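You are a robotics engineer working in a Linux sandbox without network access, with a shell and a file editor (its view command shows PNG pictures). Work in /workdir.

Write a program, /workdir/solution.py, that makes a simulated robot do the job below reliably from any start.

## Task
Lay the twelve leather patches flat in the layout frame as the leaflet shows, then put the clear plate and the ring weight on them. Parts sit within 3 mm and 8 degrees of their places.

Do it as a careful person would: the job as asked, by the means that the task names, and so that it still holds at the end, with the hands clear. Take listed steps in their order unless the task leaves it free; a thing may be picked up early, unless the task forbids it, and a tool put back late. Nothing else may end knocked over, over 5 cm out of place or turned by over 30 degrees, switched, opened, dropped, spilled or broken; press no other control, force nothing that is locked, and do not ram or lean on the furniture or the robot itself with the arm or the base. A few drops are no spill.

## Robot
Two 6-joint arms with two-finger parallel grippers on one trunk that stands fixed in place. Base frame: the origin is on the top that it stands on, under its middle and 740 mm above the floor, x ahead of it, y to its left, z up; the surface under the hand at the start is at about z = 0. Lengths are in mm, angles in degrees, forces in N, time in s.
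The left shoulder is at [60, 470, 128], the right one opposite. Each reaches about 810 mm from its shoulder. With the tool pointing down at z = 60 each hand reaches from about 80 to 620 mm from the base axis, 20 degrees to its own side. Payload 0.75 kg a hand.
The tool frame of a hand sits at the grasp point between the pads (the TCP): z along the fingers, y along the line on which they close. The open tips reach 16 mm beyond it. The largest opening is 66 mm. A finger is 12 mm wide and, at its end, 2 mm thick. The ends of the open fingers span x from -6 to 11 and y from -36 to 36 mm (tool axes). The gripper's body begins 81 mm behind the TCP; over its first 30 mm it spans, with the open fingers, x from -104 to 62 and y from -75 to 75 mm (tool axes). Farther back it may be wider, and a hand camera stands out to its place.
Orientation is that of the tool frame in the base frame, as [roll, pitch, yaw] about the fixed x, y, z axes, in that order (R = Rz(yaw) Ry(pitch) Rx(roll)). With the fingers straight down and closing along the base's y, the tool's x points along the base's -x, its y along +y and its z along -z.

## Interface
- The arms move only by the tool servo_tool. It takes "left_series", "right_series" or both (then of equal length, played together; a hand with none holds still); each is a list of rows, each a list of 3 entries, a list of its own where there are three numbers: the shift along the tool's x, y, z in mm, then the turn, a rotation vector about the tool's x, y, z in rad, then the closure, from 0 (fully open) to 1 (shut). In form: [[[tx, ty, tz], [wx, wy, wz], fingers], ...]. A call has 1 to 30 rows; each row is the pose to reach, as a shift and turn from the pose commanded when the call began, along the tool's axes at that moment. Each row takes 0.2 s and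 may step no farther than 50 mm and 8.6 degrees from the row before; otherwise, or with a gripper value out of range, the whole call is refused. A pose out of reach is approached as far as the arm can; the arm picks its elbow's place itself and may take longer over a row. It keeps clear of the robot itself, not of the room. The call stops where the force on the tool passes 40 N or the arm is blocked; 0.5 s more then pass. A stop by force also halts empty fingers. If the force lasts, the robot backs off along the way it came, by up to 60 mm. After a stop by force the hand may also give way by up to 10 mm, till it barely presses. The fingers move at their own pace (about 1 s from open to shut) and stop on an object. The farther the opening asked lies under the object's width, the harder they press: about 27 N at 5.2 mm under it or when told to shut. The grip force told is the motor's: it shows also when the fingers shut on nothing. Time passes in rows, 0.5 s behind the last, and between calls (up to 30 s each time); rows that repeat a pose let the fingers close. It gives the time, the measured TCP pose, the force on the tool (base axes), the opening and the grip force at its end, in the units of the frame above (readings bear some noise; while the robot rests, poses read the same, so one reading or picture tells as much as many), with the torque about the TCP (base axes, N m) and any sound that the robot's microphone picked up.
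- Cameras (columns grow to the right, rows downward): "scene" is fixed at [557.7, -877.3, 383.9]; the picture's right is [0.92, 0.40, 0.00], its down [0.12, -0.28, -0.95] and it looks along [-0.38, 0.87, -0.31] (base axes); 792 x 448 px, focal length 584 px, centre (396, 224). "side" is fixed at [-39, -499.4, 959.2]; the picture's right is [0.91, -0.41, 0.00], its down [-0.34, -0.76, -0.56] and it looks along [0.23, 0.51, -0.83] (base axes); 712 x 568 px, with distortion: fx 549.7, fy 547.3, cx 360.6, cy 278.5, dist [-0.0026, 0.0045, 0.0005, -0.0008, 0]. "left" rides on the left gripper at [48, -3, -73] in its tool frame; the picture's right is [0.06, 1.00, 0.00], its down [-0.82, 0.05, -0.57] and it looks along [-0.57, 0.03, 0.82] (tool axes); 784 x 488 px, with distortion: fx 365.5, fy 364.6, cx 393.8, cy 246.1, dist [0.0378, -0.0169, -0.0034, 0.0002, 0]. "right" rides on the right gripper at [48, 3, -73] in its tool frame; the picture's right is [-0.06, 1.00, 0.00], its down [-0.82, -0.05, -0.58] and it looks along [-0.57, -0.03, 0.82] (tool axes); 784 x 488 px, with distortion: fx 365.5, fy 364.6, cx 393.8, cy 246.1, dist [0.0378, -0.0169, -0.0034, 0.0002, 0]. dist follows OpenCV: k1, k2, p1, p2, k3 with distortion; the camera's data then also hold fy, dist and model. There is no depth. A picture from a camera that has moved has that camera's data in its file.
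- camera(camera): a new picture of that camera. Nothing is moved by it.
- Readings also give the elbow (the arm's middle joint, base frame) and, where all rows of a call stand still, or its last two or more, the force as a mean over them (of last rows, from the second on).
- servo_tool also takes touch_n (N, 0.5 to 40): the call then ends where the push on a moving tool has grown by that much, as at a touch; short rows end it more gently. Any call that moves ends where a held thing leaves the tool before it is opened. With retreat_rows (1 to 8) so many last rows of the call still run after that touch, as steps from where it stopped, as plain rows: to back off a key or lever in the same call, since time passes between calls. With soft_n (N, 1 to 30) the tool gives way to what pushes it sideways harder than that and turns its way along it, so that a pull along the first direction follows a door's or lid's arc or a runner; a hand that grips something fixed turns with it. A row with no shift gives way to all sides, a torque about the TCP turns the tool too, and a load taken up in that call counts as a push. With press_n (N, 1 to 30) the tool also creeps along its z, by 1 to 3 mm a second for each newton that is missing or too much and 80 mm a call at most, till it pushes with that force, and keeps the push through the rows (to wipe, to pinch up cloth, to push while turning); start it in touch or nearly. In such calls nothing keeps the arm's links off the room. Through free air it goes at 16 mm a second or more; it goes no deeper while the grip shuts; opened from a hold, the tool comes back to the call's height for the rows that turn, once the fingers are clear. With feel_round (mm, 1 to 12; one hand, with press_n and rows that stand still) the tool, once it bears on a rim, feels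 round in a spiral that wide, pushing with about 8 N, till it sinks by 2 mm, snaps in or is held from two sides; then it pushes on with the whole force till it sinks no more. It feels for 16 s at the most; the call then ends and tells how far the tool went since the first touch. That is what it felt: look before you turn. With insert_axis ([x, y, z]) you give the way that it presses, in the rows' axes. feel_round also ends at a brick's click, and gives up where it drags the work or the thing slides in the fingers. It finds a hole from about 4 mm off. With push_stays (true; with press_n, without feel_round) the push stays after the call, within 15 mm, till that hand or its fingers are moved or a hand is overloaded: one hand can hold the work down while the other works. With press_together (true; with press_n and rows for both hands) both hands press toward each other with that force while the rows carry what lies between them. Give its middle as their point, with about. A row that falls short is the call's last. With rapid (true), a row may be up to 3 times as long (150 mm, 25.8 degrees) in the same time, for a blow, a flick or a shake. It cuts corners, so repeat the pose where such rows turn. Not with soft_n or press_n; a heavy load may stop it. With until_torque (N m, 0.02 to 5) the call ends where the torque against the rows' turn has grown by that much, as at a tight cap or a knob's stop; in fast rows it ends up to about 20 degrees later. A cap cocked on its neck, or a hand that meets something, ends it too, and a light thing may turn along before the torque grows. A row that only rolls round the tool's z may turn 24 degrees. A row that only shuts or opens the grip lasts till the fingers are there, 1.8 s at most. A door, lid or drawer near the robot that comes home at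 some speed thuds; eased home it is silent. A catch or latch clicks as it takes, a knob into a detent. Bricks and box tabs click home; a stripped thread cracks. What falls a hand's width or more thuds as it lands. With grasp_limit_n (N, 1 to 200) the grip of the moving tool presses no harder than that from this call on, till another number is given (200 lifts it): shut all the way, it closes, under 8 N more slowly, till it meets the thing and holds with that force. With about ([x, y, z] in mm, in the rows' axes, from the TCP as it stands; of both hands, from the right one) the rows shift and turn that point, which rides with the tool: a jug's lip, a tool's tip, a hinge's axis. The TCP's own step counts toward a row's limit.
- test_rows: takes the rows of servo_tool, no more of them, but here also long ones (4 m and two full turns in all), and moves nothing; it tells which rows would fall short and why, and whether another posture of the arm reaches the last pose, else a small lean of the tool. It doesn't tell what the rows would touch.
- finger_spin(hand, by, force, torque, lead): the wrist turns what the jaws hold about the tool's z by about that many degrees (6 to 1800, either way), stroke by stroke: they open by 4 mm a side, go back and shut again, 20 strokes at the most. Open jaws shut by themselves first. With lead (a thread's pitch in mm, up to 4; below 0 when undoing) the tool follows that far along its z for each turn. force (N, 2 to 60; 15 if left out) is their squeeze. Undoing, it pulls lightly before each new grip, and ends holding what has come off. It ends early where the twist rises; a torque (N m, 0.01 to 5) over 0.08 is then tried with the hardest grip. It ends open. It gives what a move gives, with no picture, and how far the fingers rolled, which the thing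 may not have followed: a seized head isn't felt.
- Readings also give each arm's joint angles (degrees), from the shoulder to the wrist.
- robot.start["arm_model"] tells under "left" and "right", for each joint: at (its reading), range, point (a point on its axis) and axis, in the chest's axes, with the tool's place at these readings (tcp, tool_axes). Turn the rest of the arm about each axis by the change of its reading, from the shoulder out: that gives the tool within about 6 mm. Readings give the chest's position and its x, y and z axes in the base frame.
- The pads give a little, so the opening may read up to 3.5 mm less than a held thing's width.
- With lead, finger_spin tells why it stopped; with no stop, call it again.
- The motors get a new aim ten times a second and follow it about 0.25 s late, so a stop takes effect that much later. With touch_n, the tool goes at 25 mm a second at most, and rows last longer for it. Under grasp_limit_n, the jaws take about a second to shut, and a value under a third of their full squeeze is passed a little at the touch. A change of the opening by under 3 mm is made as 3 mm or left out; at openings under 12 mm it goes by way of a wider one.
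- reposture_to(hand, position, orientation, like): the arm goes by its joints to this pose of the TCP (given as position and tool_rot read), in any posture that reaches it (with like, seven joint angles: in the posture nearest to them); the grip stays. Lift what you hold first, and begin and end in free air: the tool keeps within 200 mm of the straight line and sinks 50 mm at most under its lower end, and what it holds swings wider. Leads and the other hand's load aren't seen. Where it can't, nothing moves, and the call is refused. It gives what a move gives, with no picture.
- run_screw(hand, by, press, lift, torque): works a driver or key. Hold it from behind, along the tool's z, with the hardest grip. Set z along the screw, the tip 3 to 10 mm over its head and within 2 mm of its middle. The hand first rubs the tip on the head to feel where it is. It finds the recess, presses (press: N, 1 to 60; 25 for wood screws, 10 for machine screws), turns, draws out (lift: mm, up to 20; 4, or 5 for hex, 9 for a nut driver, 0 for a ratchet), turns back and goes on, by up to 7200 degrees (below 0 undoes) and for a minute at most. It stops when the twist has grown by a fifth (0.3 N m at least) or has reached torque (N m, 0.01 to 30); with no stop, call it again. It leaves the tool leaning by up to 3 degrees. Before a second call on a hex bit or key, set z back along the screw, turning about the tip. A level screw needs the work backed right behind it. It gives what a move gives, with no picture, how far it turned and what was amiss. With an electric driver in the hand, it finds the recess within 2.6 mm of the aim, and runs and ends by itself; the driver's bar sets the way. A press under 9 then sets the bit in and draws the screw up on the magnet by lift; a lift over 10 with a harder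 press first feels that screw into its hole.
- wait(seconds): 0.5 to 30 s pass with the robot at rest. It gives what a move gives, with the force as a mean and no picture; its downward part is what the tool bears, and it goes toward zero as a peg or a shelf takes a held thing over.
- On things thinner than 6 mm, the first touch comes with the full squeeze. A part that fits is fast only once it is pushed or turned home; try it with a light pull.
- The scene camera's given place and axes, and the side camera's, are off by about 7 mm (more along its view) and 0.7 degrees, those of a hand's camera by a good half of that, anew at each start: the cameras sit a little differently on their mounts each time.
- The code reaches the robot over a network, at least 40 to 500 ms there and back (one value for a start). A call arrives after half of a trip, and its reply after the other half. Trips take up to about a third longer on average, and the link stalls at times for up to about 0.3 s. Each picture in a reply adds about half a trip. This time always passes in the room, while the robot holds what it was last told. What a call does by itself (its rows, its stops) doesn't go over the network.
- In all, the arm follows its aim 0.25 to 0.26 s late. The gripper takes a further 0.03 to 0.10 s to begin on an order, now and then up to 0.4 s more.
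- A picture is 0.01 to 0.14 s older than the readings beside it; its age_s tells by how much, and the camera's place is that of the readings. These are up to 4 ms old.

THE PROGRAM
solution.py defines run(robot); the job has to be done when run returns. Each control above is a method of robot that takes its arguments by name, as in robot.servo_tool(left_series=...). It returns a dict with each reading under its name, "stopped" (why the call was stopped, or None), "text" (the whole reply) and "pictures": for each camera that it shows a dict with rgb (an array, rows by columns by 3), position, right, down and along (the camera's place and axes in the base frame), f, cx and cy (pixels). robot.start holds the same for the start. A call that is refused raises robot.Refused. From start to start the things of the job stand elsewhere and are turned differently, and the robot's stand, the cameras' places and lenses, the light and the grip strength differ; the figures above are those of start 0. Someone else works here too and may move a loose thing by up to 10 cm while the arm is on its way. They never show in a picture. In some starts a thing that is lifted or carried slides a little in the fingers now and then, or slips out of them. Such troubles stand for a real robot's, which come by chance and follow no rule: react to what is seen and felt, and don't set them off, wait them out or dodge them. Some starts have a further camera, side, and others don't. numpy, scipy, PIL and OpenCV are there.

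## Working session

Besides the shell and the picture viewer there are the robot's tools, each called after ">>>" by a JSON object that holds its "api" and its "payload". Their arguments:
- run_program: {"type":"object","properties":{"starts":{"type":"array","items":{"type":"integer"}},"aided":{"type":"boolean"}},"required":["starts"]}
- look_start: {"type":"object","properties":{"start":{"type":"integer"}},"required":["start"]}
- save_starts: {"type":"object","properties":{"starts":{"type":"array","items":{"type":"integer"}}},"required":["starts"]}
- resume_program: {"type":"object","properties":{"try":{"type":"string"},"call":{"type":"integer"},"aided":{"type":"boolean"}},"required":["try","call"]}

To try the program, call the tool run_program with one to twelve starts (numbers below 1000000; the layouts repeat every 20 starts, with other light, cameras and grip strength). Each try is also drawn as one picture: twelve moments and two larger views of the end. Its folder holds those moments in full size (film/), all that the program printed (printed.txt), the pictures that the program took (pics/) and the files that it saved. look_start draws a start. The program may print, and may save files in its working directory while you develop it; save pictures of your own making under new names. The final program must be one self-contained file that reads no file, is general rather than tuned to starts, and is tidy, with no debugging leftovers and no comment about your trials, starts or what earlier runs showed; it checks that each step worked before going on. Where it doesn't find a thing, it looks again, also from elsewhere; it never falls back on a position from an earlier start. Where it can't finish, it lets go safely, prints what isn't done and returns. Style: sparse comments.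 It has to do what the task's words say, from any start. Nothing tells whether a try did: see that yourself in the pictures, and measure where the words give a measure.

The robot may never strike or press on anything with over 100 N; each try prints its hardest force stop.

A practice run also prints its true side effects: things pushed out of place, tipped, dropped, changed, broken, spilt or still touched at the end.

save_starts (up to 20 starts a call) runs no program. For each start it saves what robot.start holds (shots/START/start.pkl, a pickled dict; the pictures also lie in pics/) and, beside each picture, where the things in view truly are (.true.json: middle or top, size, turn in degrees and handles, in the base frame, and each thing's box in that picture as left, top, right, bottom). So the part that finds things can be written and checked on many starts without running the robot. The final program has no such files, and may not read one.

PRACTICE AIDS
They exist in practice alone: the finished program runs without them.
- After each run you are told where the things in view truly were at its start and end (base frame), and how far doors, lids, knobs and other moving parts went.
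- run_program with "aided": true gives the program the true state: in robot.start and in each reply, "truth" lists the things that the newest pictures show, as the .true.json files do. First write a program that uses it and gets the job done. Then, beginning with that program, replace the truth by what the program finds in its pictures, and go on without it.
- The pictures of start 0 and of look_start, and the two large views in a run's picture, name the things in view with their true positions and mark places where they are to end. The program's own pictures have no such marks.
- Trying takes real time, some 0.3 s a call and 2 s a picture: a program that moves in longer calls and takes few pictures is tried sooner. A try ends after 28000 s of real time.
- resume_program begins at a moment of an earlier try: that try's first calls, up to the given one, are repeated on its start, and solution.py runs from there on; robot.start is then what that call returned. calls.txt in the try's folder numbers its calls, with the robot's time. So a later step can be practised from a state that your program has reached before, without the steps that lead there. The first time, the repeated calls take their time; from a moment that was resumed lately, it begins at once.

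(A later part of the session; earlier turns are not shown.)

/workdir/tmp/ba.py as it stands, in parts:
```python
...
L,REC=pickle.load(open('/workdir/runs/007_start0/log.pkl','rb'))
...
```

View /workdir/tmp/a.jpg

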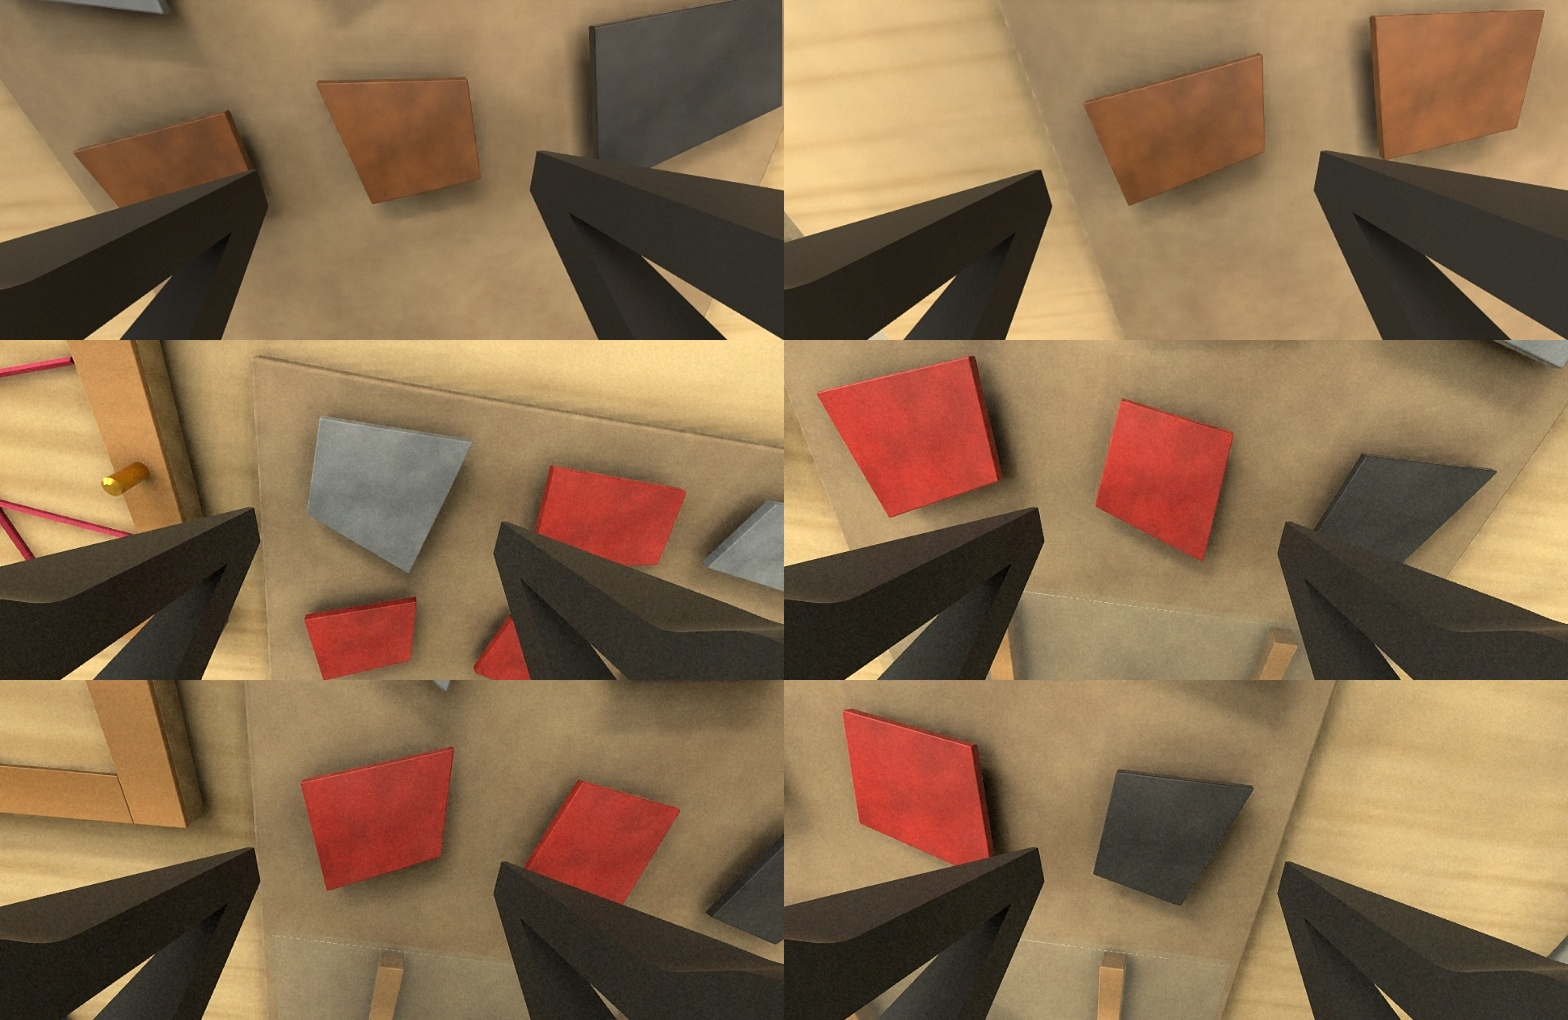

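```bash
cd /workdir; ls; ls tmp runs; cat lib0.py kin.py arm1.py
```

```text
arm1.py
e1.py
e2.py
e3.py
e4.py
kin.py
lib0.py
mk.sh
pics
runs
shots
solution.py
start0
tmp
runs:
002_start1
003_start0
004_start0
005_start0
006_start0
007_start0

tmp:
a.jpg
a.png
b.jpg
ba.pkl
ba.py
ba2.py
ba3.pkl
ba3.py
ba4.py
init.pkl
mont.py
plot.py
sheet.py
sheet_left_0.jpg
sheet_left_1.jpg
sheet_left_2.jpg
sheet_left_3.jpg
sheet_right_0.jpg
sheet_right_1.jpg
sheet_right_2.jpg
sheet_right_3.jpg
sheet_scene_0.jpg
sheet_scene_1.jpg
sheet_scene_2.jpg
sheet_scene_3.jpg
sheet_side_0.jpg
sheet_side_1.jpg
sheet_side_2.jpg
sheet_side_3.jpg
import numpy as np, cv2, pickle, time
from scipy.spatial.transform import Rotation as Rot
np.set_printoptions(precision=2, suppress=True, linewidth=160)
def rpy(a): return Rot.from_euler('xyz', a, degrees=True).as_matrix()
DOWN = np.diag([-1., 1., -1.])
def down(yaw=0, pitch=0):
    return Rot.from_euler('z', yaw, degrees=True).as_matrix() @ Rot.from_euler('y', -pitch, degrees=True).as_matrix() @ DOWN
LOG=[]
class Arm:
    def __init__(s, robot, side):
        s.r, s.side = robot, side
        s.take(robot.start); s.cp, s.cR = s.p.copy(), s.R.copy(); s.g = 0.
    def take(s, d):
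        s.last=d
        s.p = np.array(d[s.side+'_position'], float); s.R = rpy(d[s.side+'_tool_rot'])
        s.f = np.array(d[s.side+'_contact_force']); s.w = d[s.side+'_gripper_width']; s.q=np.array(d[s.side+'_joint angles'])
    def go(s, p=None, R=None, g=None, step=35., hold=0, **kw):
        p = s.cp if p is None else np.array(p, float); R = s.cR if R is None else R
        if g is not None: s.g = g
        t = s.cR.T @ (p - s.cp); w = Rot.from_matrix(s.cR.T @ R).as_rotvec()
        n = int(max(1, np.ceil(np.linalg.norm(t)/step), np.ceil(np.degrees(np.linalg.norm(w))/7)))
        rows = [[(t*k/n).tolist(), (w*k/n).tolist(), s.g] for k in range(1, n+1)]
        rows += [rows[-1]]*hold
        d = s.r.servo_tool(**{s.side+'_series': rows}, **kw)
        s.cp, s.cR = p.copy(), R.copy(); s.take(d)
        e = np.degrees(Rot.from_matrix(s.R @ s.cR.T).as_rotvec())
        print(f"{s.side} t={d['t']} cmd={s.cp} err={s.p-s.cp} rot={e} f={s.f} w={s.w} gf={d[s.side+'_gripper_force']} q={s.q} stop={d['stopped']} pics={list(d.get('pictures',{}))}")
        return d
    def pic(s, name=None, cam=None):
        d = s.r.camera(camera=cam or s.side)
        d['name']=name; d['cam']=cam or s.side; d['cmd']=(s.cp.copy(), s.cR.copy()); d['read']=(s.p.copy(), s.R.copy(), s.w, s.q)
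        LOG.append(d); return d
def dump():
    pickle.dump(LOG, open('log.pkl','wb'))
def rx(a): c, s = np.cos(a), np.sin(a); return np.array([[1,0,0],[0,c,-s],[0,s,c]])
def ry(a): c, s = np.cos(a), np.sin(a); return np.array([[c,0,s],[0,1,0],[-s,0,c]])
def rz(a): c, s = np.cos(a), np.sin(a); return np.array([[c,-s,0],[s,c,0],[0,0,1]])
TOOL = np.array([[0,0,1.],[0,1,0],[-1,0,0]])
LH=199.8
def fk(q, side):
    s = 1 if side=='right' else -1
    a = np.radians(q)
    R = rz(s*a[0]) @ ry(a[1]); p = np.array([60,-470*s,128.]) + R @ [59.55,0,300]
    R = R @ ry(a[2]-np.pi/2); p = p + R @ [300,0,0]
    R = R @ rx(s*a[3]) @ ry(a[4]) @ rx(s*a[5])
    return p + R[:,0]*LH, R @ TOOL
def ik(p, R, side):
    s = 1 if side=='right' else -1
    w = np.array(p) - R[:,2]*LH - [60,-470*s,128]
    a1 = np.arctan2(w[1], w[0]); r = np.hypot(w[0], w[1]); l1 = np.hypot(59.55,300); o = np.arctan2(59.55,300)
    c = (r*r+w[2]**2-l1*l1-300**2)/(2*l1*300)
    if c>1: return None
    e = np.arccos(c)
    a2 = np.arctan2(r, w[2]) - np.arctan2(300*np.sin(e), l1+300*c) - o
    a3 = e + o
    M = (rz(a1) @ ry(a2+a3-np.pi/2)).T @ R @ TOOL.T
    a5 = np.arccos(np.clip(M[0,0],-1,1)); a4 = np.arctan2(M[1,0], -M[2,0]); a6 = np.arctan2(M[0,1], M[0,2])
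    return np.degrees([s*a1,a2,a3,s*a4,a5,s*a6])
REC=[]
def lever(q):
    a=np.radians(q); return 305.9*np.sin(a[1]+.196)+300*np.sin(a[1]+a[2])
def sag(q): return np.array([0,.0025*lever(q),.4,0,0,0])
def play(q): return np.array([.15,.25+.0017*lever(q),.38,.1,.22,.13])
def rotv(R): return Rot.from_matrix(R).as_rotvec()
class Arm:
    def __init__(s, robot, side):
        s.r, s.side, s.g = robot, side, 0.
        s.take(robot.start); s.qc = s.q.copy(); s.e = np.zeros(6)
    def take(s, d):
        s.last=d
        s.p = np.array(d[s.side+'_position'], float); s.R = rpy(d[s.side+'_tool_rot'])
        s.f = np.array(d[s.side+'_contact_force']); s.w = d[s.side+'_gripper_width']
        s.q = ik(s.p,s.R,s.side)
        if s.q is None: s.q=np.delete(d[s.side+'_joint angles'],2)
    def send(s, qs, **kw):
        cp,cR=fk(s.qc,s.side); rows=[]
        for q in qs:
            p,R=fk(q,s.side); rows.append([(cR.T@(p-cp)).tolist(), rotv(cR.T@R).tolist(), s.g])
        q0,qc0=s.q,s.qc
        d=s.r.servo_tool(**{s.side+'_series': rows}, **kw); s.take(d); s.qc=np.array(qs[-1])
        if d['stopped']: print(d['stopped']); s.qc=s.q.copy()
        REC.append(dict(side=s.side,q0=q0,qc0=qc0,qs=np.array(qs),q=s.q,f=s.f,tq=d[s.side+'_ft_torque'],t=d['t'],w=s.w,stopped=d['stopped']))
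        return d
    def move(s, p, R=None, g=None, step=22., **kw):
        R = s.R if R is None else R; p=np.array(p,float)
        if g is not None: s.g=g
        w=rotv(R@s.R.T); n=int(max(1,np.ceil(np.linalg.norm(p-s.p)/step),np.ceil(np.degrees(np.linalg.norm(w))/5)))
        path=[ik(s.p+(p-s.p)*k/n, Rot.from_rotvec(w*k/n).as_matrix()@s.R, s.side) for k in range(1,n+1)]
        if any(q is None or q[2]<16 or q[4]>124 for q in path): raise ValueError('reach %s'%p)
        bias=s.q-s.qc+s.e-sag(s.q); e=s.e; prev=s.q; qs=[]
        for q in path:
            d=play(q); e=np.clip(e+(q-prev)*np.maximum(d/.05,1),-d,d); prev=q
            qs.append(q+e-sag(q)-bias)
        for k in range(0,n,30): r=s.send(qs[k:k+30],**kw)
        s.e=np.clip(e+path[-1]-s.q,-d,d)
        return r
    def go(s,p,R=None,g=None,tol=2.,it=4):
        R = s.R if R is None else R; es=[]
        for k in range(it):
            s.move(p,R,g); es.append(s.p-p)
            if np.linalg.norm(s.p-p)<tol: break
        print(s.side,p,*es)
    def pic(s, name=None, cam=None):
        d = s.r.camera(camera=cam or s.side); c=d['pictures'][cam or s.side]
        LOG.append(dict(name=name,side=s.side,pic=c,p=s.p,R=s.R,w=s.w,q=s.q,e=s.e,f=s.f,truth=d.get('truth'),t=s.last['t'])); return c
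def dump():
    pickle.dump((LOG,REC), open('log.pkl','wb'))
```

```bash
cd /workdir; cat tmp/ba.py; echo ------; cat tmp/ba2.py; echo ------; cat tmp/ba3.py; cat tmp/mont.py
```

```text
exec(open('/workdir/lib0.py').read()); exec(open('/workdir/kin.py').read())
from scipy.optimize import least_squares
from scipy.sparse import lil_matrix
L,REC=pickle.load(open('/workdir/runs/007_start0/log.pkl','rb'))
def KD(c): return np.array([[c['f'],0,c['cx']],[0,c['fy'],c['cy']],[0,0,1]]),np.array(c['dist'])
def proj(c,P,k=(1,0,0,0)):
    x,y=P[...,0]/P[...,2],P[...,1]/P[...,2]; k1,k2,p1,p2,k3=c['dist']; r=x*x+y*y; s=1+(k1+k[3])*r+k2*r*r
    return np.stack([k[0]*c['f']*(x*s+2*p1*x*y+p2*(r+2*x*x))+c['cx']+k[1],k[0]*c['fy']*(y*s+p1*(r+2*y*y)+2*p2*x*y)+c['cy']+k[2]],-1)
def cam(c): return np.array([c['right'],c['down'],c['along']]).T,np.array(c['position'])
def T(R,p): M=np.eye(4); M[:3,:3]=R; M[:3,3]=p; return M
def ap(M,P): return P@M[:3,:3].T+M[:3,3]
inv=np.linalg.inv
def ex(x): return T(Rot.from_rotvec(x[3:]).as_matrix(),x[:3])
def lg(M): return np.r_[M[:3,3],Rot.from_matrix(M[:3,:3]).as_rotvec()]
def fingermask(l):
    rgb=l['pic']['rgb'].astype(float); m=(cv2.GaussianBlur(rgb,(0,0),1.5).max(2)<75).astype(np.uint8)
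    n,lab=cv2.connectedComponents(m); m=np.isin(lab,[lab[300,5],lab[300,778],lab[480,100],lab[480,720]])&(lab>0)
    return cv2.dilate(m.astype(np.uint8),np.ones((15,15)))
def prof(img,px,n,R,st=.5):
    s=np.arange(-R,R+.01,st); t=n[:,::-1]*[1,-1]; out=0
    for a in (-1.5,0,1.5):
        Q=(px+a*t)[:,None]+s[None,:,None]*n[:,None]
        out=out+cv2.remap(img,Q[...,0].astype(np.float32),Q[...,1].astype(np.float32),cv2.INTER_LINEAR,borderMode=cv2.BORDER_REPLICATE)/3
    return s,out
if __name__=='__main__':
    c=L[0]['pic']; K,D=KD(c)
    obj=np.array([[-85,-125,19],[-85,125,19],[85,-125,19],[-69,-106,19],[-69,106,19],[69,-106,19.]]); px=np.array([[207,126],[635,64],[256,377],[243,150],[598,102],[279,352.]])
    ok,r,t=cv2.solvePnP(obj,px,K,D); M=T(cv2.Rodrigues(r)[0],t.ravel()); print(proj(c,ap(M,obj))-px, inv(M)[:3,3])
    def back(p,z):
        u=cv2.undistortPoints(np.array(p,float).reshape(-1,1,2),K,D)[:,0]; C=inv(M); d=np.c_[u,np.ones(len(u))]@C[:3,:3].T
        return (C[:3,3]+d*((z-C[2,3])/d[:,2])[:,None])[:,:2]
    rib=[[(491,119),(527,331)],[(418,129),(423,339)],[(318,142),(360,343)],[(505,198),(531,189)],[(515,258),(562,264)],[(421,200),(504,211)],[(423,290),(514,271)],[(334,211),(419,187)],[(349,283),(420,254)],[(267,215),(333,224)],[(268,287),(349,295)]]
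    ribs=np.array([back(r,15) for r in rib]); print(ribs.reshape(-1,4)); print(back([(358,108),(460,94),(361,130),(462,117)],19))
    pickle.dump((M,ribs),open('/workdir/tmp/init.pkl','wb'))
def FT(l):
    t=l['truth'][0]; return T(rz(np.radians(t['yaw']+90)),t['centre'][:2]+[0])
------
import sys; sys.path.insert(0,'/workdir/tmp')
__name__='x'; exec(open('/workdir/tmp/ba.py').read())
M0,ribs=pickle.load(open('/workdir/tmp/init.pkl','rb'))
# model: col ribs v at u=-70,70; cross ribs u at the ends
def lineat(r,i,a): return r[0,1-i]+(a-r[0,i])*(r[1,1-i]-r[0,1-i])/(r[1,i]-r[0,i])
VE=[(55,105),(55,105),(0,55),(0,55),(-55,0),(-55,0),(-105,-55),(-105,-55)]
m0=[lineat(r,0,a) for r in ribs[:3] for a in (-70,70)]+[lineat(r,1,a) for r,v in zip(ribs[3:],VE) for a in v]
m0=np.array(m0+[1.1,1.3,15,69,106,-84,-71,30,85,1,0,0,0])
def segs(m):
    hw,hh,zf,a,b,l0,l1,l2,ow=m[22:31]; S=[]
    for i in range(3): S.append(('rib',[-70,m[2*i],zf],[70,m[2*i+1],zf]))
    for i,v in enumerate(VE): S.append(('rib',[m[6+2*i],v[0],zf],[m[7+2*i],v[1],zf]))
    for A,B,k in ((ow,125,'out'),(a,b,'in')):
        c=[(-A,-B),(A,-B),(A,B),(-A,B)]
        for i in range(4): S.append((k,[*c[i],19],[*c[(i+1)%4],19]))
    c=[(l0,-l2),(l1,-l2),(l1,l2),(l0,l2)]
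    for i in range(4): S.append(('lab',[*c[i],19],[*c[(i+1)%4],19]))
    return [s[0] for s in S],np.array([s[1:] for s in S],float)
def pts(m,M,si,f,sd):
    k,S=segs(m); P=S[si,0]+(S[si,1]-S[si,0])*f[:,None]; t=S[si,1]-S[si,0]; t/=np.linalg.norm(t,axis=1)[:,None]
    n=np.c_[-t[:,1],t[:,0],0*f]; C=inv(M)[:3,3]; v=P-C; sl=(v*n).sum(1)/-v[:,2]
    off=np.where(sd>0,np.maximum(m[22],m[23]*sl),np.minimum(-m[22],m[23]*sl))*(sd!=0)
    return P+n*off[:,None],t,n
idx=list(range(0,21))+list(range(21,33))+list(range(43,55))+list(range(64,76))
C0=inv(M0); F=C0@inv(T(*cam(L[0]['pic'])))
Ms={}
for i in idx:
    l=L[i]; l['fm']=fingermask(l); lin=(l['pic']['rgb'].astype(np.float32)/255)
    l['img']=cv2.GaussianBlur(lin,(0,0),.6)
def measure(l,m,M,R,ribonly=False):
    c=l['pic']; k,S=segs(m); si=[];f=[];sd=[]
    for i,s in enumerate(S):
        if ribonly and k[i]!='rib': continue
        ln=np.linalg.norm(s[1]-s[0]); ff=np.arange(7,ln-7,3)/ln
        if k[i]=='lab': ff=np.arange(2,ln-1,2)/ln
        for d in ((-1,1) if k[i]=='rib' else (0,)): si+=[i]*len(ff); f+=list(ff); sd+=[d]*len(ff)
    si,f,sd=map(np.array,(si,f,sd)); P,t,n=pts(m,M,si,f,sd); Pc=ap(M,P)
    px=proj(c,Pc,m[31:35]); ok=(Pc[:,2]>30)&(px>8).all(1)&(px<[776,480]).all(1)&(np.abs(Pc[:,:2]/Pc[:,2:]).max(1)<1.3)
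    ok[ok]=l['fm'][px[ok,1].astype(int),px[ok,0].astype(int)]==0
    si,f,sd,P,t,n,px=[a[ok] for a in (si,f,sd,P,t,n,px)]
    tt=proj(c,ap(M,P+t),m[31:35])-px; nn=tt[:,::-1]*[1,-1]; nn/=np.linalg.norm(nn,axis=1)[:,None]
    nn*=np.sign(((proj(c,ap(M,P+n),m[31:35])-px)*nn).sum(1))[:,None]
    s,pr=prof(l['img'],px,nn,R+1); g=(pr[:,2:]-pr[:,:-2]); s=s[1:-1]
    kk=np.array(k)[si]; red=np.log(pr[...,0]+.02)-np.log(pr[...,1]+.02); gr=red[:,2:]-red[:,:-2]
    sc=np.where((kk=='rib')[:,None],g[...,1]*sd[:,None]*(1 if R<5 else (-gr*sd[:,None]>.03)),np.linalg.norm(g,axis=2))
    j=np.argmax((sc*np.exp(-.5*(s/R)**2))[:,1:-1],1)+1; r=np.arange(len(j)); a,b,d=sc[r,j-1],sc[r,j],sc[r,j+1]
    ok=(b>=a)&(b>=d)&(b>.02); o=s[j]+.25*(a-d)/np.minimum(a-2*b+d,-1e-6)
    return [x[ok] for x in (si,f,sd,px+nn*o[:,None],nn)]
def res(l,m,M,o): return ((proj(l['pic'],ap(M,pts(m,M,*o[:3])[0]),m[31:35])-o[3])*o[4]).sum(1)
def track(l,m,M,Rs):
    M0=M; x=np.zeros(6)
    for R in Rs:
        o=measure(l,m,M,R,R>4)
        x=least_squares(lambda x:np.r_[res(l,m,ex(x)@M0,o),x[:3]/3,x[3:]*30],x,loss='cauchy',f_scale=max(R/5,.4),x_scale=[1,1,1,.01,.01,.01]).x; M=ex(x)@M0
    return M,o
def coarse(l,m,C):
    c=l['pic']; im=l['img']; red=np.log(im[...,0]+.03)-np.log(im[...,1]+.03)
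    th=cv2.morphologyEx(red,cv2.MORPH_TOPHAT,np.ones((19,19))); y,x=np.nonzero((th>.45)&(im[...,2]>im[...,1])&(l['fm']==0))
    u=cv2.undistortPoints(np.c_[x,y].astype(float)[:,None],*KD(c))[:,0]; u=np.c_[u,np.ones(len(u))][::max(1,len(u)//500)]
    def back(C): d=u@C[:3,:3].T; return (C[:3,3]+d*((15-C[2,3])/d[:,2])[:,None])[:,:2]
    P=back(C); ok=(abs(P)<[110,150]).all(1); u=u[ok]; P=P[ok]
    if len(P)<60: return None
    k,S=segs(m); g=np.ones((800,800),np.uint8)
    for s in S[:11]: cv2.line(g,tuple(((s[0,:2]+200)*2).round().astype(int)),tuple(((s[1,:2]+200)*2).round().astype(int)),0)
    D=cv2.distanceTransform(g,cv2.DIST_L2,5)/2
    from scipy.ndimage import map_coordinates
    look=lambda Q:map_coordinates(D,((Q+200)*2).T[::-1],order=1,mode='nearest')
    best=[]
    for a in range(-8,9,2):
        Q=P[::4]@rz(np.radians(a))[:2,:2].T
        for dx in range(-27,28,3):
            for dy in range(-27,28,3): best.append((np.minimum(look(Q+[dx,dy]),5).mean(),a,dx,dy))
    best.sort(); _,a,dx,dy=best[0]; C=T(rz(np.radians(a)),[dx,dy,0])@C
    x=least_squares(lambda x:np.r_[look(back(C@ex(x))),x[:3]/3,x[3:]*30],np.zeros(6),loss='soft_l1',x_scale=[1,1,1,.01,.01,.01],diff_step=None).x
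    return C@ex(x)
m=m0
for i in idx:
    l=L[i]; C=coarse(l,m,inv(FT(l))@T(*cam(l['pic'])))
    if C is None: print('skip',i); continue
    M,o=track(l,m,inv(C),(8,4,3)); r=res(l,m,M,o); sc=(abs(r)<1).sum()
    if sc<.5*len(r) or sc<50: print('skip',i,sc,len(r)); continue
    Ms[i]=M
idx=list(Ms)
for it in range(4):
    O={i:measure(L[i],m,Ms[i],3 if it<2 else 2) for i in idx}
    free=np.arange(len(m)) if it>1 else np.arange(31)
    def fun(x):
        mm=m.copy(); mm[free]=x[:len(free)]; X=x[len(free):].reshape(-1,6)
        return np.concatenate([res(L[i],mm,ex(X[k])@Ms[i],O[i]) for k,i in enumerate(idx)]+[(mm[:31]-m0[:31])*.3])
    ns=np.cumsum([0]+[len(O[i][0]) for i in idx]); sp=lil_matrix((ns[-1]+31,len(free)+6*len(idx))); sp[:,:len(free)]=1
    for k in range(len(idx)): sp[ns[k]:ns[k+1],len(free)+6*k:len(free)+6*k+6]=1
    from scipy.optimize._numdiff import approx_derivative
    x=np.r_[m[free],np.zeros(6*len(idx))]
    for _ in range(6):
        r=fun(x); J=approx_derivative(fun,x,sparsity=sp,method='2-point',abs_step=1e-5); w=1/(1+(r/.5)**2); Jw=J.multiply(w[:,None]).tocsr()
        x=x-np.linalg.solve((J.T@Jw).toarray()+1e-6*np.eye(len(x)),Jw.T@r)
    m=m.copy(); m[free]=x[:len(free)]
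    for k,i in enumerate(idx): Ms[i]=ex(x[len(free)+6*k:][:6])@Ms[i]
    print(np.median(abs(r)),m[:6],m[6:22],m[22:31],m[31:]*[100,1,1,100])
print([(i,len(O[i][0]),round(float(np.mean(abs(res(L[i],m,Ms[i],O[i]))<.7)),2)) for i in idx])
pickle.dump((m,Ms),open('/workdir/tmp/ba.pkl','wb'))

ims=[]
for i in idx:
    l=L[i]; Ct=FT(l)@inv(Ms[i]); Cr=T(*cam(l['pic']))
    print(i,l['side'][0],l['p'],'dp',Ct[:3,3]-Cr[:3,3],'rot',np.degrees(Rot.from_matrix(Ct[:3,:3]@Cr[:3,:3].T).as_rotvec()),'e',l['e'])
    im=l['pic']['rgb'][:,:,::-1].copy(); r=res(l,m,Ms[i],O[i])
    for p,a in zip(O[i][3],r): cv2.circle(im,tuple(p.astype(int)),2,(0,255,0) if abs(a)<.7 else (255,0,0),-1)
    ims.append(cv2.resize(im,None,fx=.33,fy=.33,interpolation=cv2.INTER_AREA))
while len(ims)%6: ims.append(ims[0]*0)
cv2.imwrite('/workdir/tmp/a.jpg',np.vstack([np.hstack(ims[i:i+6]) for i in range(0,len(ims),6)]))
------
import sys; sys.path.insert(0,'/workdir/tmp')
s=open('/workdir/tmp/ba2.py').read(); exec(s[:s.index('for it in range(4):')].replace("m=m0\nfor i in idx:","m=m0\nfor i in []:").replace("idx=list(Ms)",""))
m,Ms=pickle.load(open('/workdir/tmp/ba.pkl','rb'))
idx=[i for i in Ms if i not in (6,18,65,50,17,10) and not (22<=i<=32) and not 66<=i<=75]
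def mount(side):
    s=1 if side=='right' else -1
    return T(Rot.from_euler('xyz',[-35.06,0,90+3.44*s],degrees=True).as_matrix(),[48,2.9*s,-73])
def tau(q):
    a=np.radians(q); f=np.sin(a[1]+a[2]); 
    t=fk(np.r_[0,q[1:]],'right')[1][0,2]
    return np.array([np.sin(a[1]+.196),f,t])
def model(l,x):
    q=l['q']+x[:6]; t=tau(q); q=q+np.array([0,x[12]*t[0]+x[13]*t[1]+x[16]*t[2],x[14]*t[1]+x[17]*t[2],0,x[15]*t[2],0])
    p,R=fk(q,l['side']); return T(R,p)@mount(l['side'])@ex(x[6:12]*[1,1,1,.01745,.01745,.01745])
m=np.r_[m,0.3]
def pts(m,M,si,f,sd):
    k,S=segs(m); P=S[si,0]+(S[si,1]-S[si,0])*f[:,None]; t=S[si,1]-S[si,0]; t/=np.linalg.norm(t,axis=1)[:,None]
    n=np.c_[-t[:,1],t[:,0],0*f]; C=inv(M)[:3,3]; v=P-C; sl=(v*n).sum(1)/(-v[:,2]-m[23])
    off=np.where(sd>0,np.maximum(m[22],m[35]+m[23]*sl),np.minimum(-m[22],-m[35]+m[23]*sl))*(sd!=0)
    return P+n*off[:,None],t,n
from scipy.optimize._numdiff import approx_derivative
def gn(fun,x,n=6,nprior=0):
    for _ in range(n):
        r=fun(x); J=approx_derivative(fun,x,method='2-point',abs_step=1e-4); w=1/(1+(r/.5)**2); w[len(w)-nprior:]=1; Jw=J*w[:,None]
        x=x-np.linalg.solve(J.T@Jw+1e-6*np.eye(len(x)),Jw.T@r)
    return x,np.sqrt(np.diag(np.linalg.inv(J.T@Jw+1e-6*np.eye(len(x)))))*.3
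SIG=np.r_[[3]*6,[4]*3,[.5]*3,[2]*6]
def FR(i,y): return T(rz(np.radians(y[2 if i<2 else 5])),[*(y[:2] if i<2 else y[3:5]),y[6]])
def Mof(i,x): return inv(model(L[i],x[:18] if L[i]['side']=='right' else x[18:36]))@FR(i,x[36:43])
def pri(x): return np.r_[x[:36]/np.r_[SIG,SIG]*.3,(x[36:42]-[256,-7,1,205,14,3])*.3,x[42]*.3]
x=np.r_[np.zeros(36),256,-7,1,205,14,3,0]
x=least_squares(lambda x:np.r_[np.concatenate([lg(Ms[i]@inv(Mof(i,x)))*[1,1,1,100,100,100] for i in idx]),pri(x)],x).x
for it in range(3):
    O={i:measure(L[i],m,Mof(i,x),3 if it<1 else 2) for i in idx}
    O={i:[a[::2] for a in o] for i,o in O.items()}
    def fun(z): return np.concatenate([res(L[i],z[43:],Mof(i,z),O[i]) for i in idx]+[pri(z)*3])
    z,sd=gn(fun,np.r_[x,m],4,43); x,m=z[:43],z[43:]
    print(np.median(abs(fun(z))))
print(x[:18],x[18:36],x[36:],sep='\n'); print(sd[:18]); print(m[:6],m[6:22],m[22:31],m[31:35]*[100,1,1,100],m[35]); print(sd[43:])
for i in idx:
    M,o=track(L[i],m,Mof(i,x),(3,2)); d=lg(M@inv(Mof(i,x))); r=res(L[i],m,Mof(i,x),O[i]); print(i,d[:3],np.degrees(d[3:]),round(np.median(abs(r)),2))
pickle.dump((m,x),open('/workdir/tmp/ba3.pkl','wb'))
import sys,cv2,numpy as np
out=sys.argv[1]; cols=int(sys.argv[2]); sc=float(sys.argv[3]); fs=sys.argv[4:]
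ims=[]
for f in fs:
    im=cv2.imread(f); im=cv2.resize(im,(int(784*sc),int(784*sc*im.shape[0]/im.shape[1])),interpolation=cv2.INTER_AREA if sc<1 else cv2.INTER_CUBIC)
    cv2.putText(im,f.split('/')[-1][:-4],(5,18),0,.6,(0,255,255),2); ims.append(im)
h=max(i.shape[0] for i in ims); ims=[np.pad(i,((0,h-i.shape[0]),(0,0),(0,0))) for i in ims]
while len(ims)%cols: ims.append(np.zeros_like(ims[0]))
cv2.imwrite(out,np.vstack([np.hstack(ims[i:i+cols]) for i in range(0,len(ims),cols)]))
```

View /workdir/start0/pics/000_side.png

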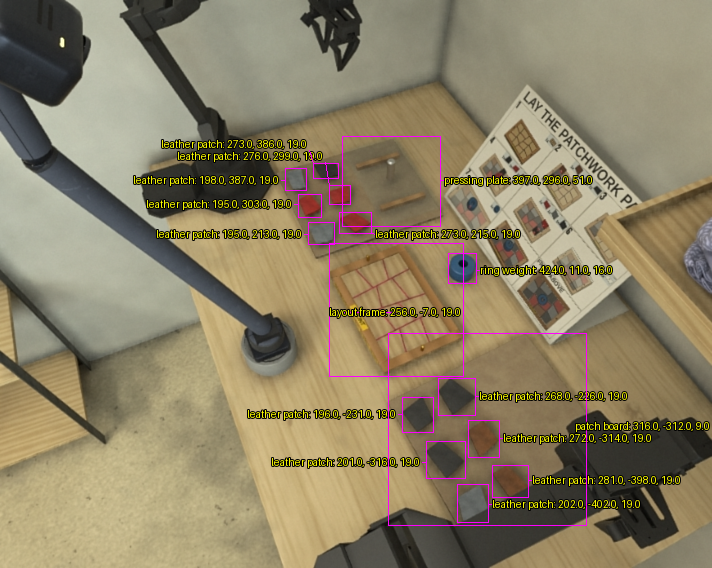

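```bash
cd /workdir; ls shots/0/pics runs/007_start0/pics | head -120; cat shots/0/pics/*side.true.json | head -c 6000; echo; cat runs/007_start0/calls.txt | head -20; ls runs/007_start0
```

```text
runs/007_start0/pics:
000_left.json
000_left.png
000_right.json
000_right.png
000_scene.json
000_scene.png
000_side.json
000_side.png
005_right.json
005_right.png
009_right.json
009_right.png
013_right.json
013_right.png
016_right.json
016_right.png
018_right.json
018_right.png
022_right.json
022_right.png
026_right.json
026_right.png
030_right.json
030_right.png
032_right.json
032_right.png
035_right.json
035_right.png
037_right.json
037_right.png
040_right.json
040_right.png
042_right.json
042_right.png
044_right.json
044_right.png
048_right.json
048_right.png
051_right.json
051_right.png
056_right.json
056_right.png
060_right.json
060_right.png
065_right.json
065_right.png
067_right.json
067_right.png
072_right.json
072_right.png
078_right.json
078_right.png
081_right.json
081_right.png
083_right.json
083_right.png
086_right.json
086_right.png
090_right.json
090_right.png
092_right.json
092_right.png
095_right.json
095_right.png
100_right.json
100_right.png
106_right.json
106_right.png
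110_right.json
110_right.png
112_right.json
112_right.png
118_right.json
118_right.png
124_right.json
124_right.png
127_right.json
127_right.png
131_right.json
131_right.png
135_right.json
135_right.png
138_right.json
138_right.png
141_right.json
141_right.png
144_right.json
144_right.png
148_right.json
148_right.png
153_right.json
153_right.png
157_right.json
157_right.png
164_left.json
164_left.png
166_left.json
166_left.png
169_left.json
169_left.png
172_left.json
172_left.png
178_left.json
178_left.png
182_left.json
182_left.png
187_left.json
187_left.png
190_left.json
190_left.png
192_left.json
192_left.png
195_left.json
195_left.png
198_left.json
198_left.png
202_left.json
202_left.png
211_left.json
{"time_s": 0.0, "things": [{"name": "layout frame", "centre": [256.0, -7.0, 19.0], "size": [250.0, 170.0, 37.0], "yaw": -89.0, "tilt": 0, "foot_top_z": [0.0, 37.0], "box": [329, 243, 463, 376]}, {"name": "leather patch", "centre": [201.0, -316.0, 19.0], "size": [55.0, 43.0, 4.0], "yaw": -79.0, "tilt": 0, "foot_top_z": [17.0, 22.0], "box": [426, 441, 465, 478]}, {"name": "leather patch", "centre": [195.0, 213.0, 19.0], "size": [50.0, 57.0, 4.0], "yaw": -104.0, "tilt": 0, "foot_top_z": [17.0, 22.0], "box": [308, 222, 334, 244]}, {"name": "leather patch", "centre": [272.0, -314.0, 19.0], "size": [46.0, 45.0, 4.0], "yaw": -82.0, "tilt": 0, "foot_top_z": [17.0, 22.0], "box": [468, 420, 499, 457]}, {"name": "leather patch", "centre": [276.0, 299.0, 19.0], "size": [47.0, 51.0, 4.0], "yaw": -98.0, "tilt": 0, "foot_top_z": [17.0, 22.0], "box": [329, 185, 350, 204]}, {"name": "leather patch", "centre": [268.0, -226.0, 19.0], "size": [56.0, 55.0, 4.0], "yaw": -73.0, "tilt": 0, "foot_top_z": [17.0, 22.0], "box": [438, 378, 475, 415]}, {"name": "leather patch", "centre": [198.0, 387.0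, 19.0], "size": [63.0, 38.0, 4.0], "yaw": -101.0, "tilt": 0, "foot_top_z": [17.0, 22.0], "box": [285, 168, 306, 190]}, {"name": "leather patch", "centre": [281.0, -398.0, 19.0], "size": [58.0, 39.0, 4.0], "yaw": -83.0, "tilt": 0, "foot_top_z": [17.0, 22.0], "box": [492, 465, 528, 497]}, {"name": "leather patch", "centre": [273.0, 215.0, 19.0], "size": [52.0, 52.0, 4.0], "yaw": -81.0, "tilt": 0, "foot_top_z": [17.0, 22.0], "box": [339, 212, 371, 233]}, {"name": "leather patch", "centre": [273.0, 386.0, 19.0], "size": [46.0, 55.0, 4.0], "yaw": -106.0, "tilt": 0, "foot_top_z": [17.0, 22.0], "box": [313, 163, 338, 178]}, {"name": "leather patch", "centre": [196.0, -231.0, 19.0], "size": [47.0, 47.0, 4.0], "yaw": -80.0, "tilt": 0, "foot_top_z": [17.0, 22.0], "box": [402, 397, 433, 432]}, {"name": "leather patch", "centre": [202.0, -402.0, 19.0], "size": [50.0, 56.0, 4.0], "yaw": -91.0, "tilt": 0, "foot_top_z": [17.0, 22.0], "box": [457, 484, 488, 522]}, {"name": "leather patch", "centre": [195.0, 303.0, 19.0], "size": [52.0, 42.0, 4.0], "yaw": -82.0, "tilt": 0, "foot_top_z": [17.0, 22.0], "box": [298, 194, 321, 217]}, {"name": "pressing plate", "centre": [397.0, 296.0, 51.0], "size": [250.0, 140.0, 60.0], "yaw": -92.0, "tilt": 0, "foot_top_z": [21.0, 81.0], "box": [342, 136, 440, 226]}, {"name": "ring weight", "centre": [424.0, 11.0, 16.0], "size": [54.0, 54.0, 32.0], "yaw": 12.0, "tilt": 0, "foot_top_z": [0.0, 32.0], "box": [448, 253, 476, 283]}, {"name": "patch board", "centre": [316.0, -312.0, 9.0], "size": [270.0, 305.0, 17.0], "yaw": -87.0, "tilt": 0, "foot_top_z": [0.0, 17.0], "box": [388, 333, 586, 525]}]}
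1 2.2 s servo_tool
2 3.0 s servo_tool
3 6.4 s servo_tool
4 6.4 s camera
5 7.8 s servo_tool
6 8.5 s servo_tool
7 9.3 s servo_tool
8 9.4 s camera
9 10.8 s servo_tool
10 11.6 s servo_tool
11 11.6 s camera
12 12.8 s servo_tool
13 13.6 s servo_tool
14 13.7 s camera
15 14.9 s servo_tool
16 14.9 s camera
17 16.2 s servo_tool
18 16.9 s servo_tool
19 17.0 s camera
20 18.4 s servo_tool
calls.txt
film
film.png
log.pkl
pics
printed.txt
solution.py
```

View /workdir/start0/pics/000_scene.png

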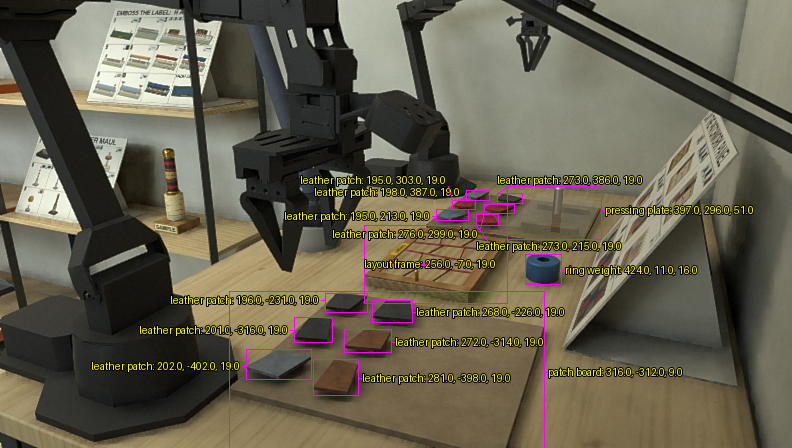

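```bash
cd /workdir; cat > tmp/v1.py <<'E'
__name__='x'; exec(open('/workdir/tmp/ba.py').read())
ims=[L[i]['pic']['rgb'][:,:,::-1] for i in (2,36,37,79,80,35)]
cv2.imwrite('/workdir/tmp/a.jpg',np.vstack([np.hstack(ims[i:i+2]) for i in range(0,6,2)]))
for i in (2,36,37,79,80,35): print(L[i]['p'],L[i]['q'],L[i]['w'])
E
python3 tmp/v1.py; cat e4.py
```

```text
[196.7 -67.4  99.9] [71.42 16.36 92.98 -0.4  70.53 71.46] 65.9
[ 255.9 -314.6  188.6] [ 28.92  -5.88 108.09  12.12 100.15  28.59] 65.9
[ 199.6 -316.    79.5] [ 47.99 -20.62 140.72  -0.21  60.4   48.09] 65.9
[254.9 299.8 189.7] [ 31.53  -4.84 106.61  12.67  99.84  31.6 ] 65.9
[194.7 212.7  77.6] [ 62.61  -4.94 125.97  -0.42  59.02  62.93] 65.9
[ 250.7 -152.3  150.4] [ 59.15   3.84 100.26  -0.23  75.87  59.3 ] 0.0
def run(robot):
    T=robot.start['truth']; F=np.array(T[0]['centre']); F[2]=0
    for side,s in (('right',-1),('left',1)):
        A=Arm(robot,side)
        A.go([280,300*s,200],down())
        for (x,y,z),yaw,pit in (((-30,0,170),0,-25),((-30,0,120),0,-20),((-60,60*s,100),0,0),((-60,0,75),0,0),((-60,-50*s,75),0,0),((-20,0,75),0,0),((-20,70*s,70),0,0),((30,70*s,70),0,0),
                ((0,0,80),-90,0),((0,0,80),-45,0),((0,0,80),45,0),((0,0,80),90,0),((0,60*s,80),-90*s,0),((0,60*s,130),-90*s,-20),((0,0,130),90*s,-20),((-50,0,130),0,0),((-120,0,80),0,0),((-120,100*s,80),0,0),((-120,200*s,80),-45*s,0),((0,200*s,100),-90*s,0),((0,300*s,140),-90*s,0)):
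            try: A.go(F+[x,y,z],down(yaw,pit)); A.pic('frame')
            except ValueError as e: print(e)
        A.go(F+[-40,20*s,70],down())
        for dv in ([3,0,0],[3,0,0],[-3,0,0],[-3,0,0],[0,3,0],[0,3,0],[0,-3,0],[0,-3,0],[0,0,5],[0,0,5],[0,0,-5],[0,0,-5]):
            A.go(A.p+dv,down(),tol=1.2); A.pic('small')
        A.go([250,150*s,150],down())
        for g in (.3,.6,1): A.go(A.p,down(),g=g,it=1); A.send([A.qc]*5); A.pic('grip')
        A.g=0
        P=[t['centre'] for t in T if t['name']=='leather patch' and t['centre'][1]*s>0]
        A.go(np.mean(P,0)+[20,0,170],down(0,-25)); A.pic('board')
        for p in P:
            A.go(np.array(p)+[0,0,60],down()); A.pic('patch')
        A.go([280,330*s,200],down())
    dump()
```

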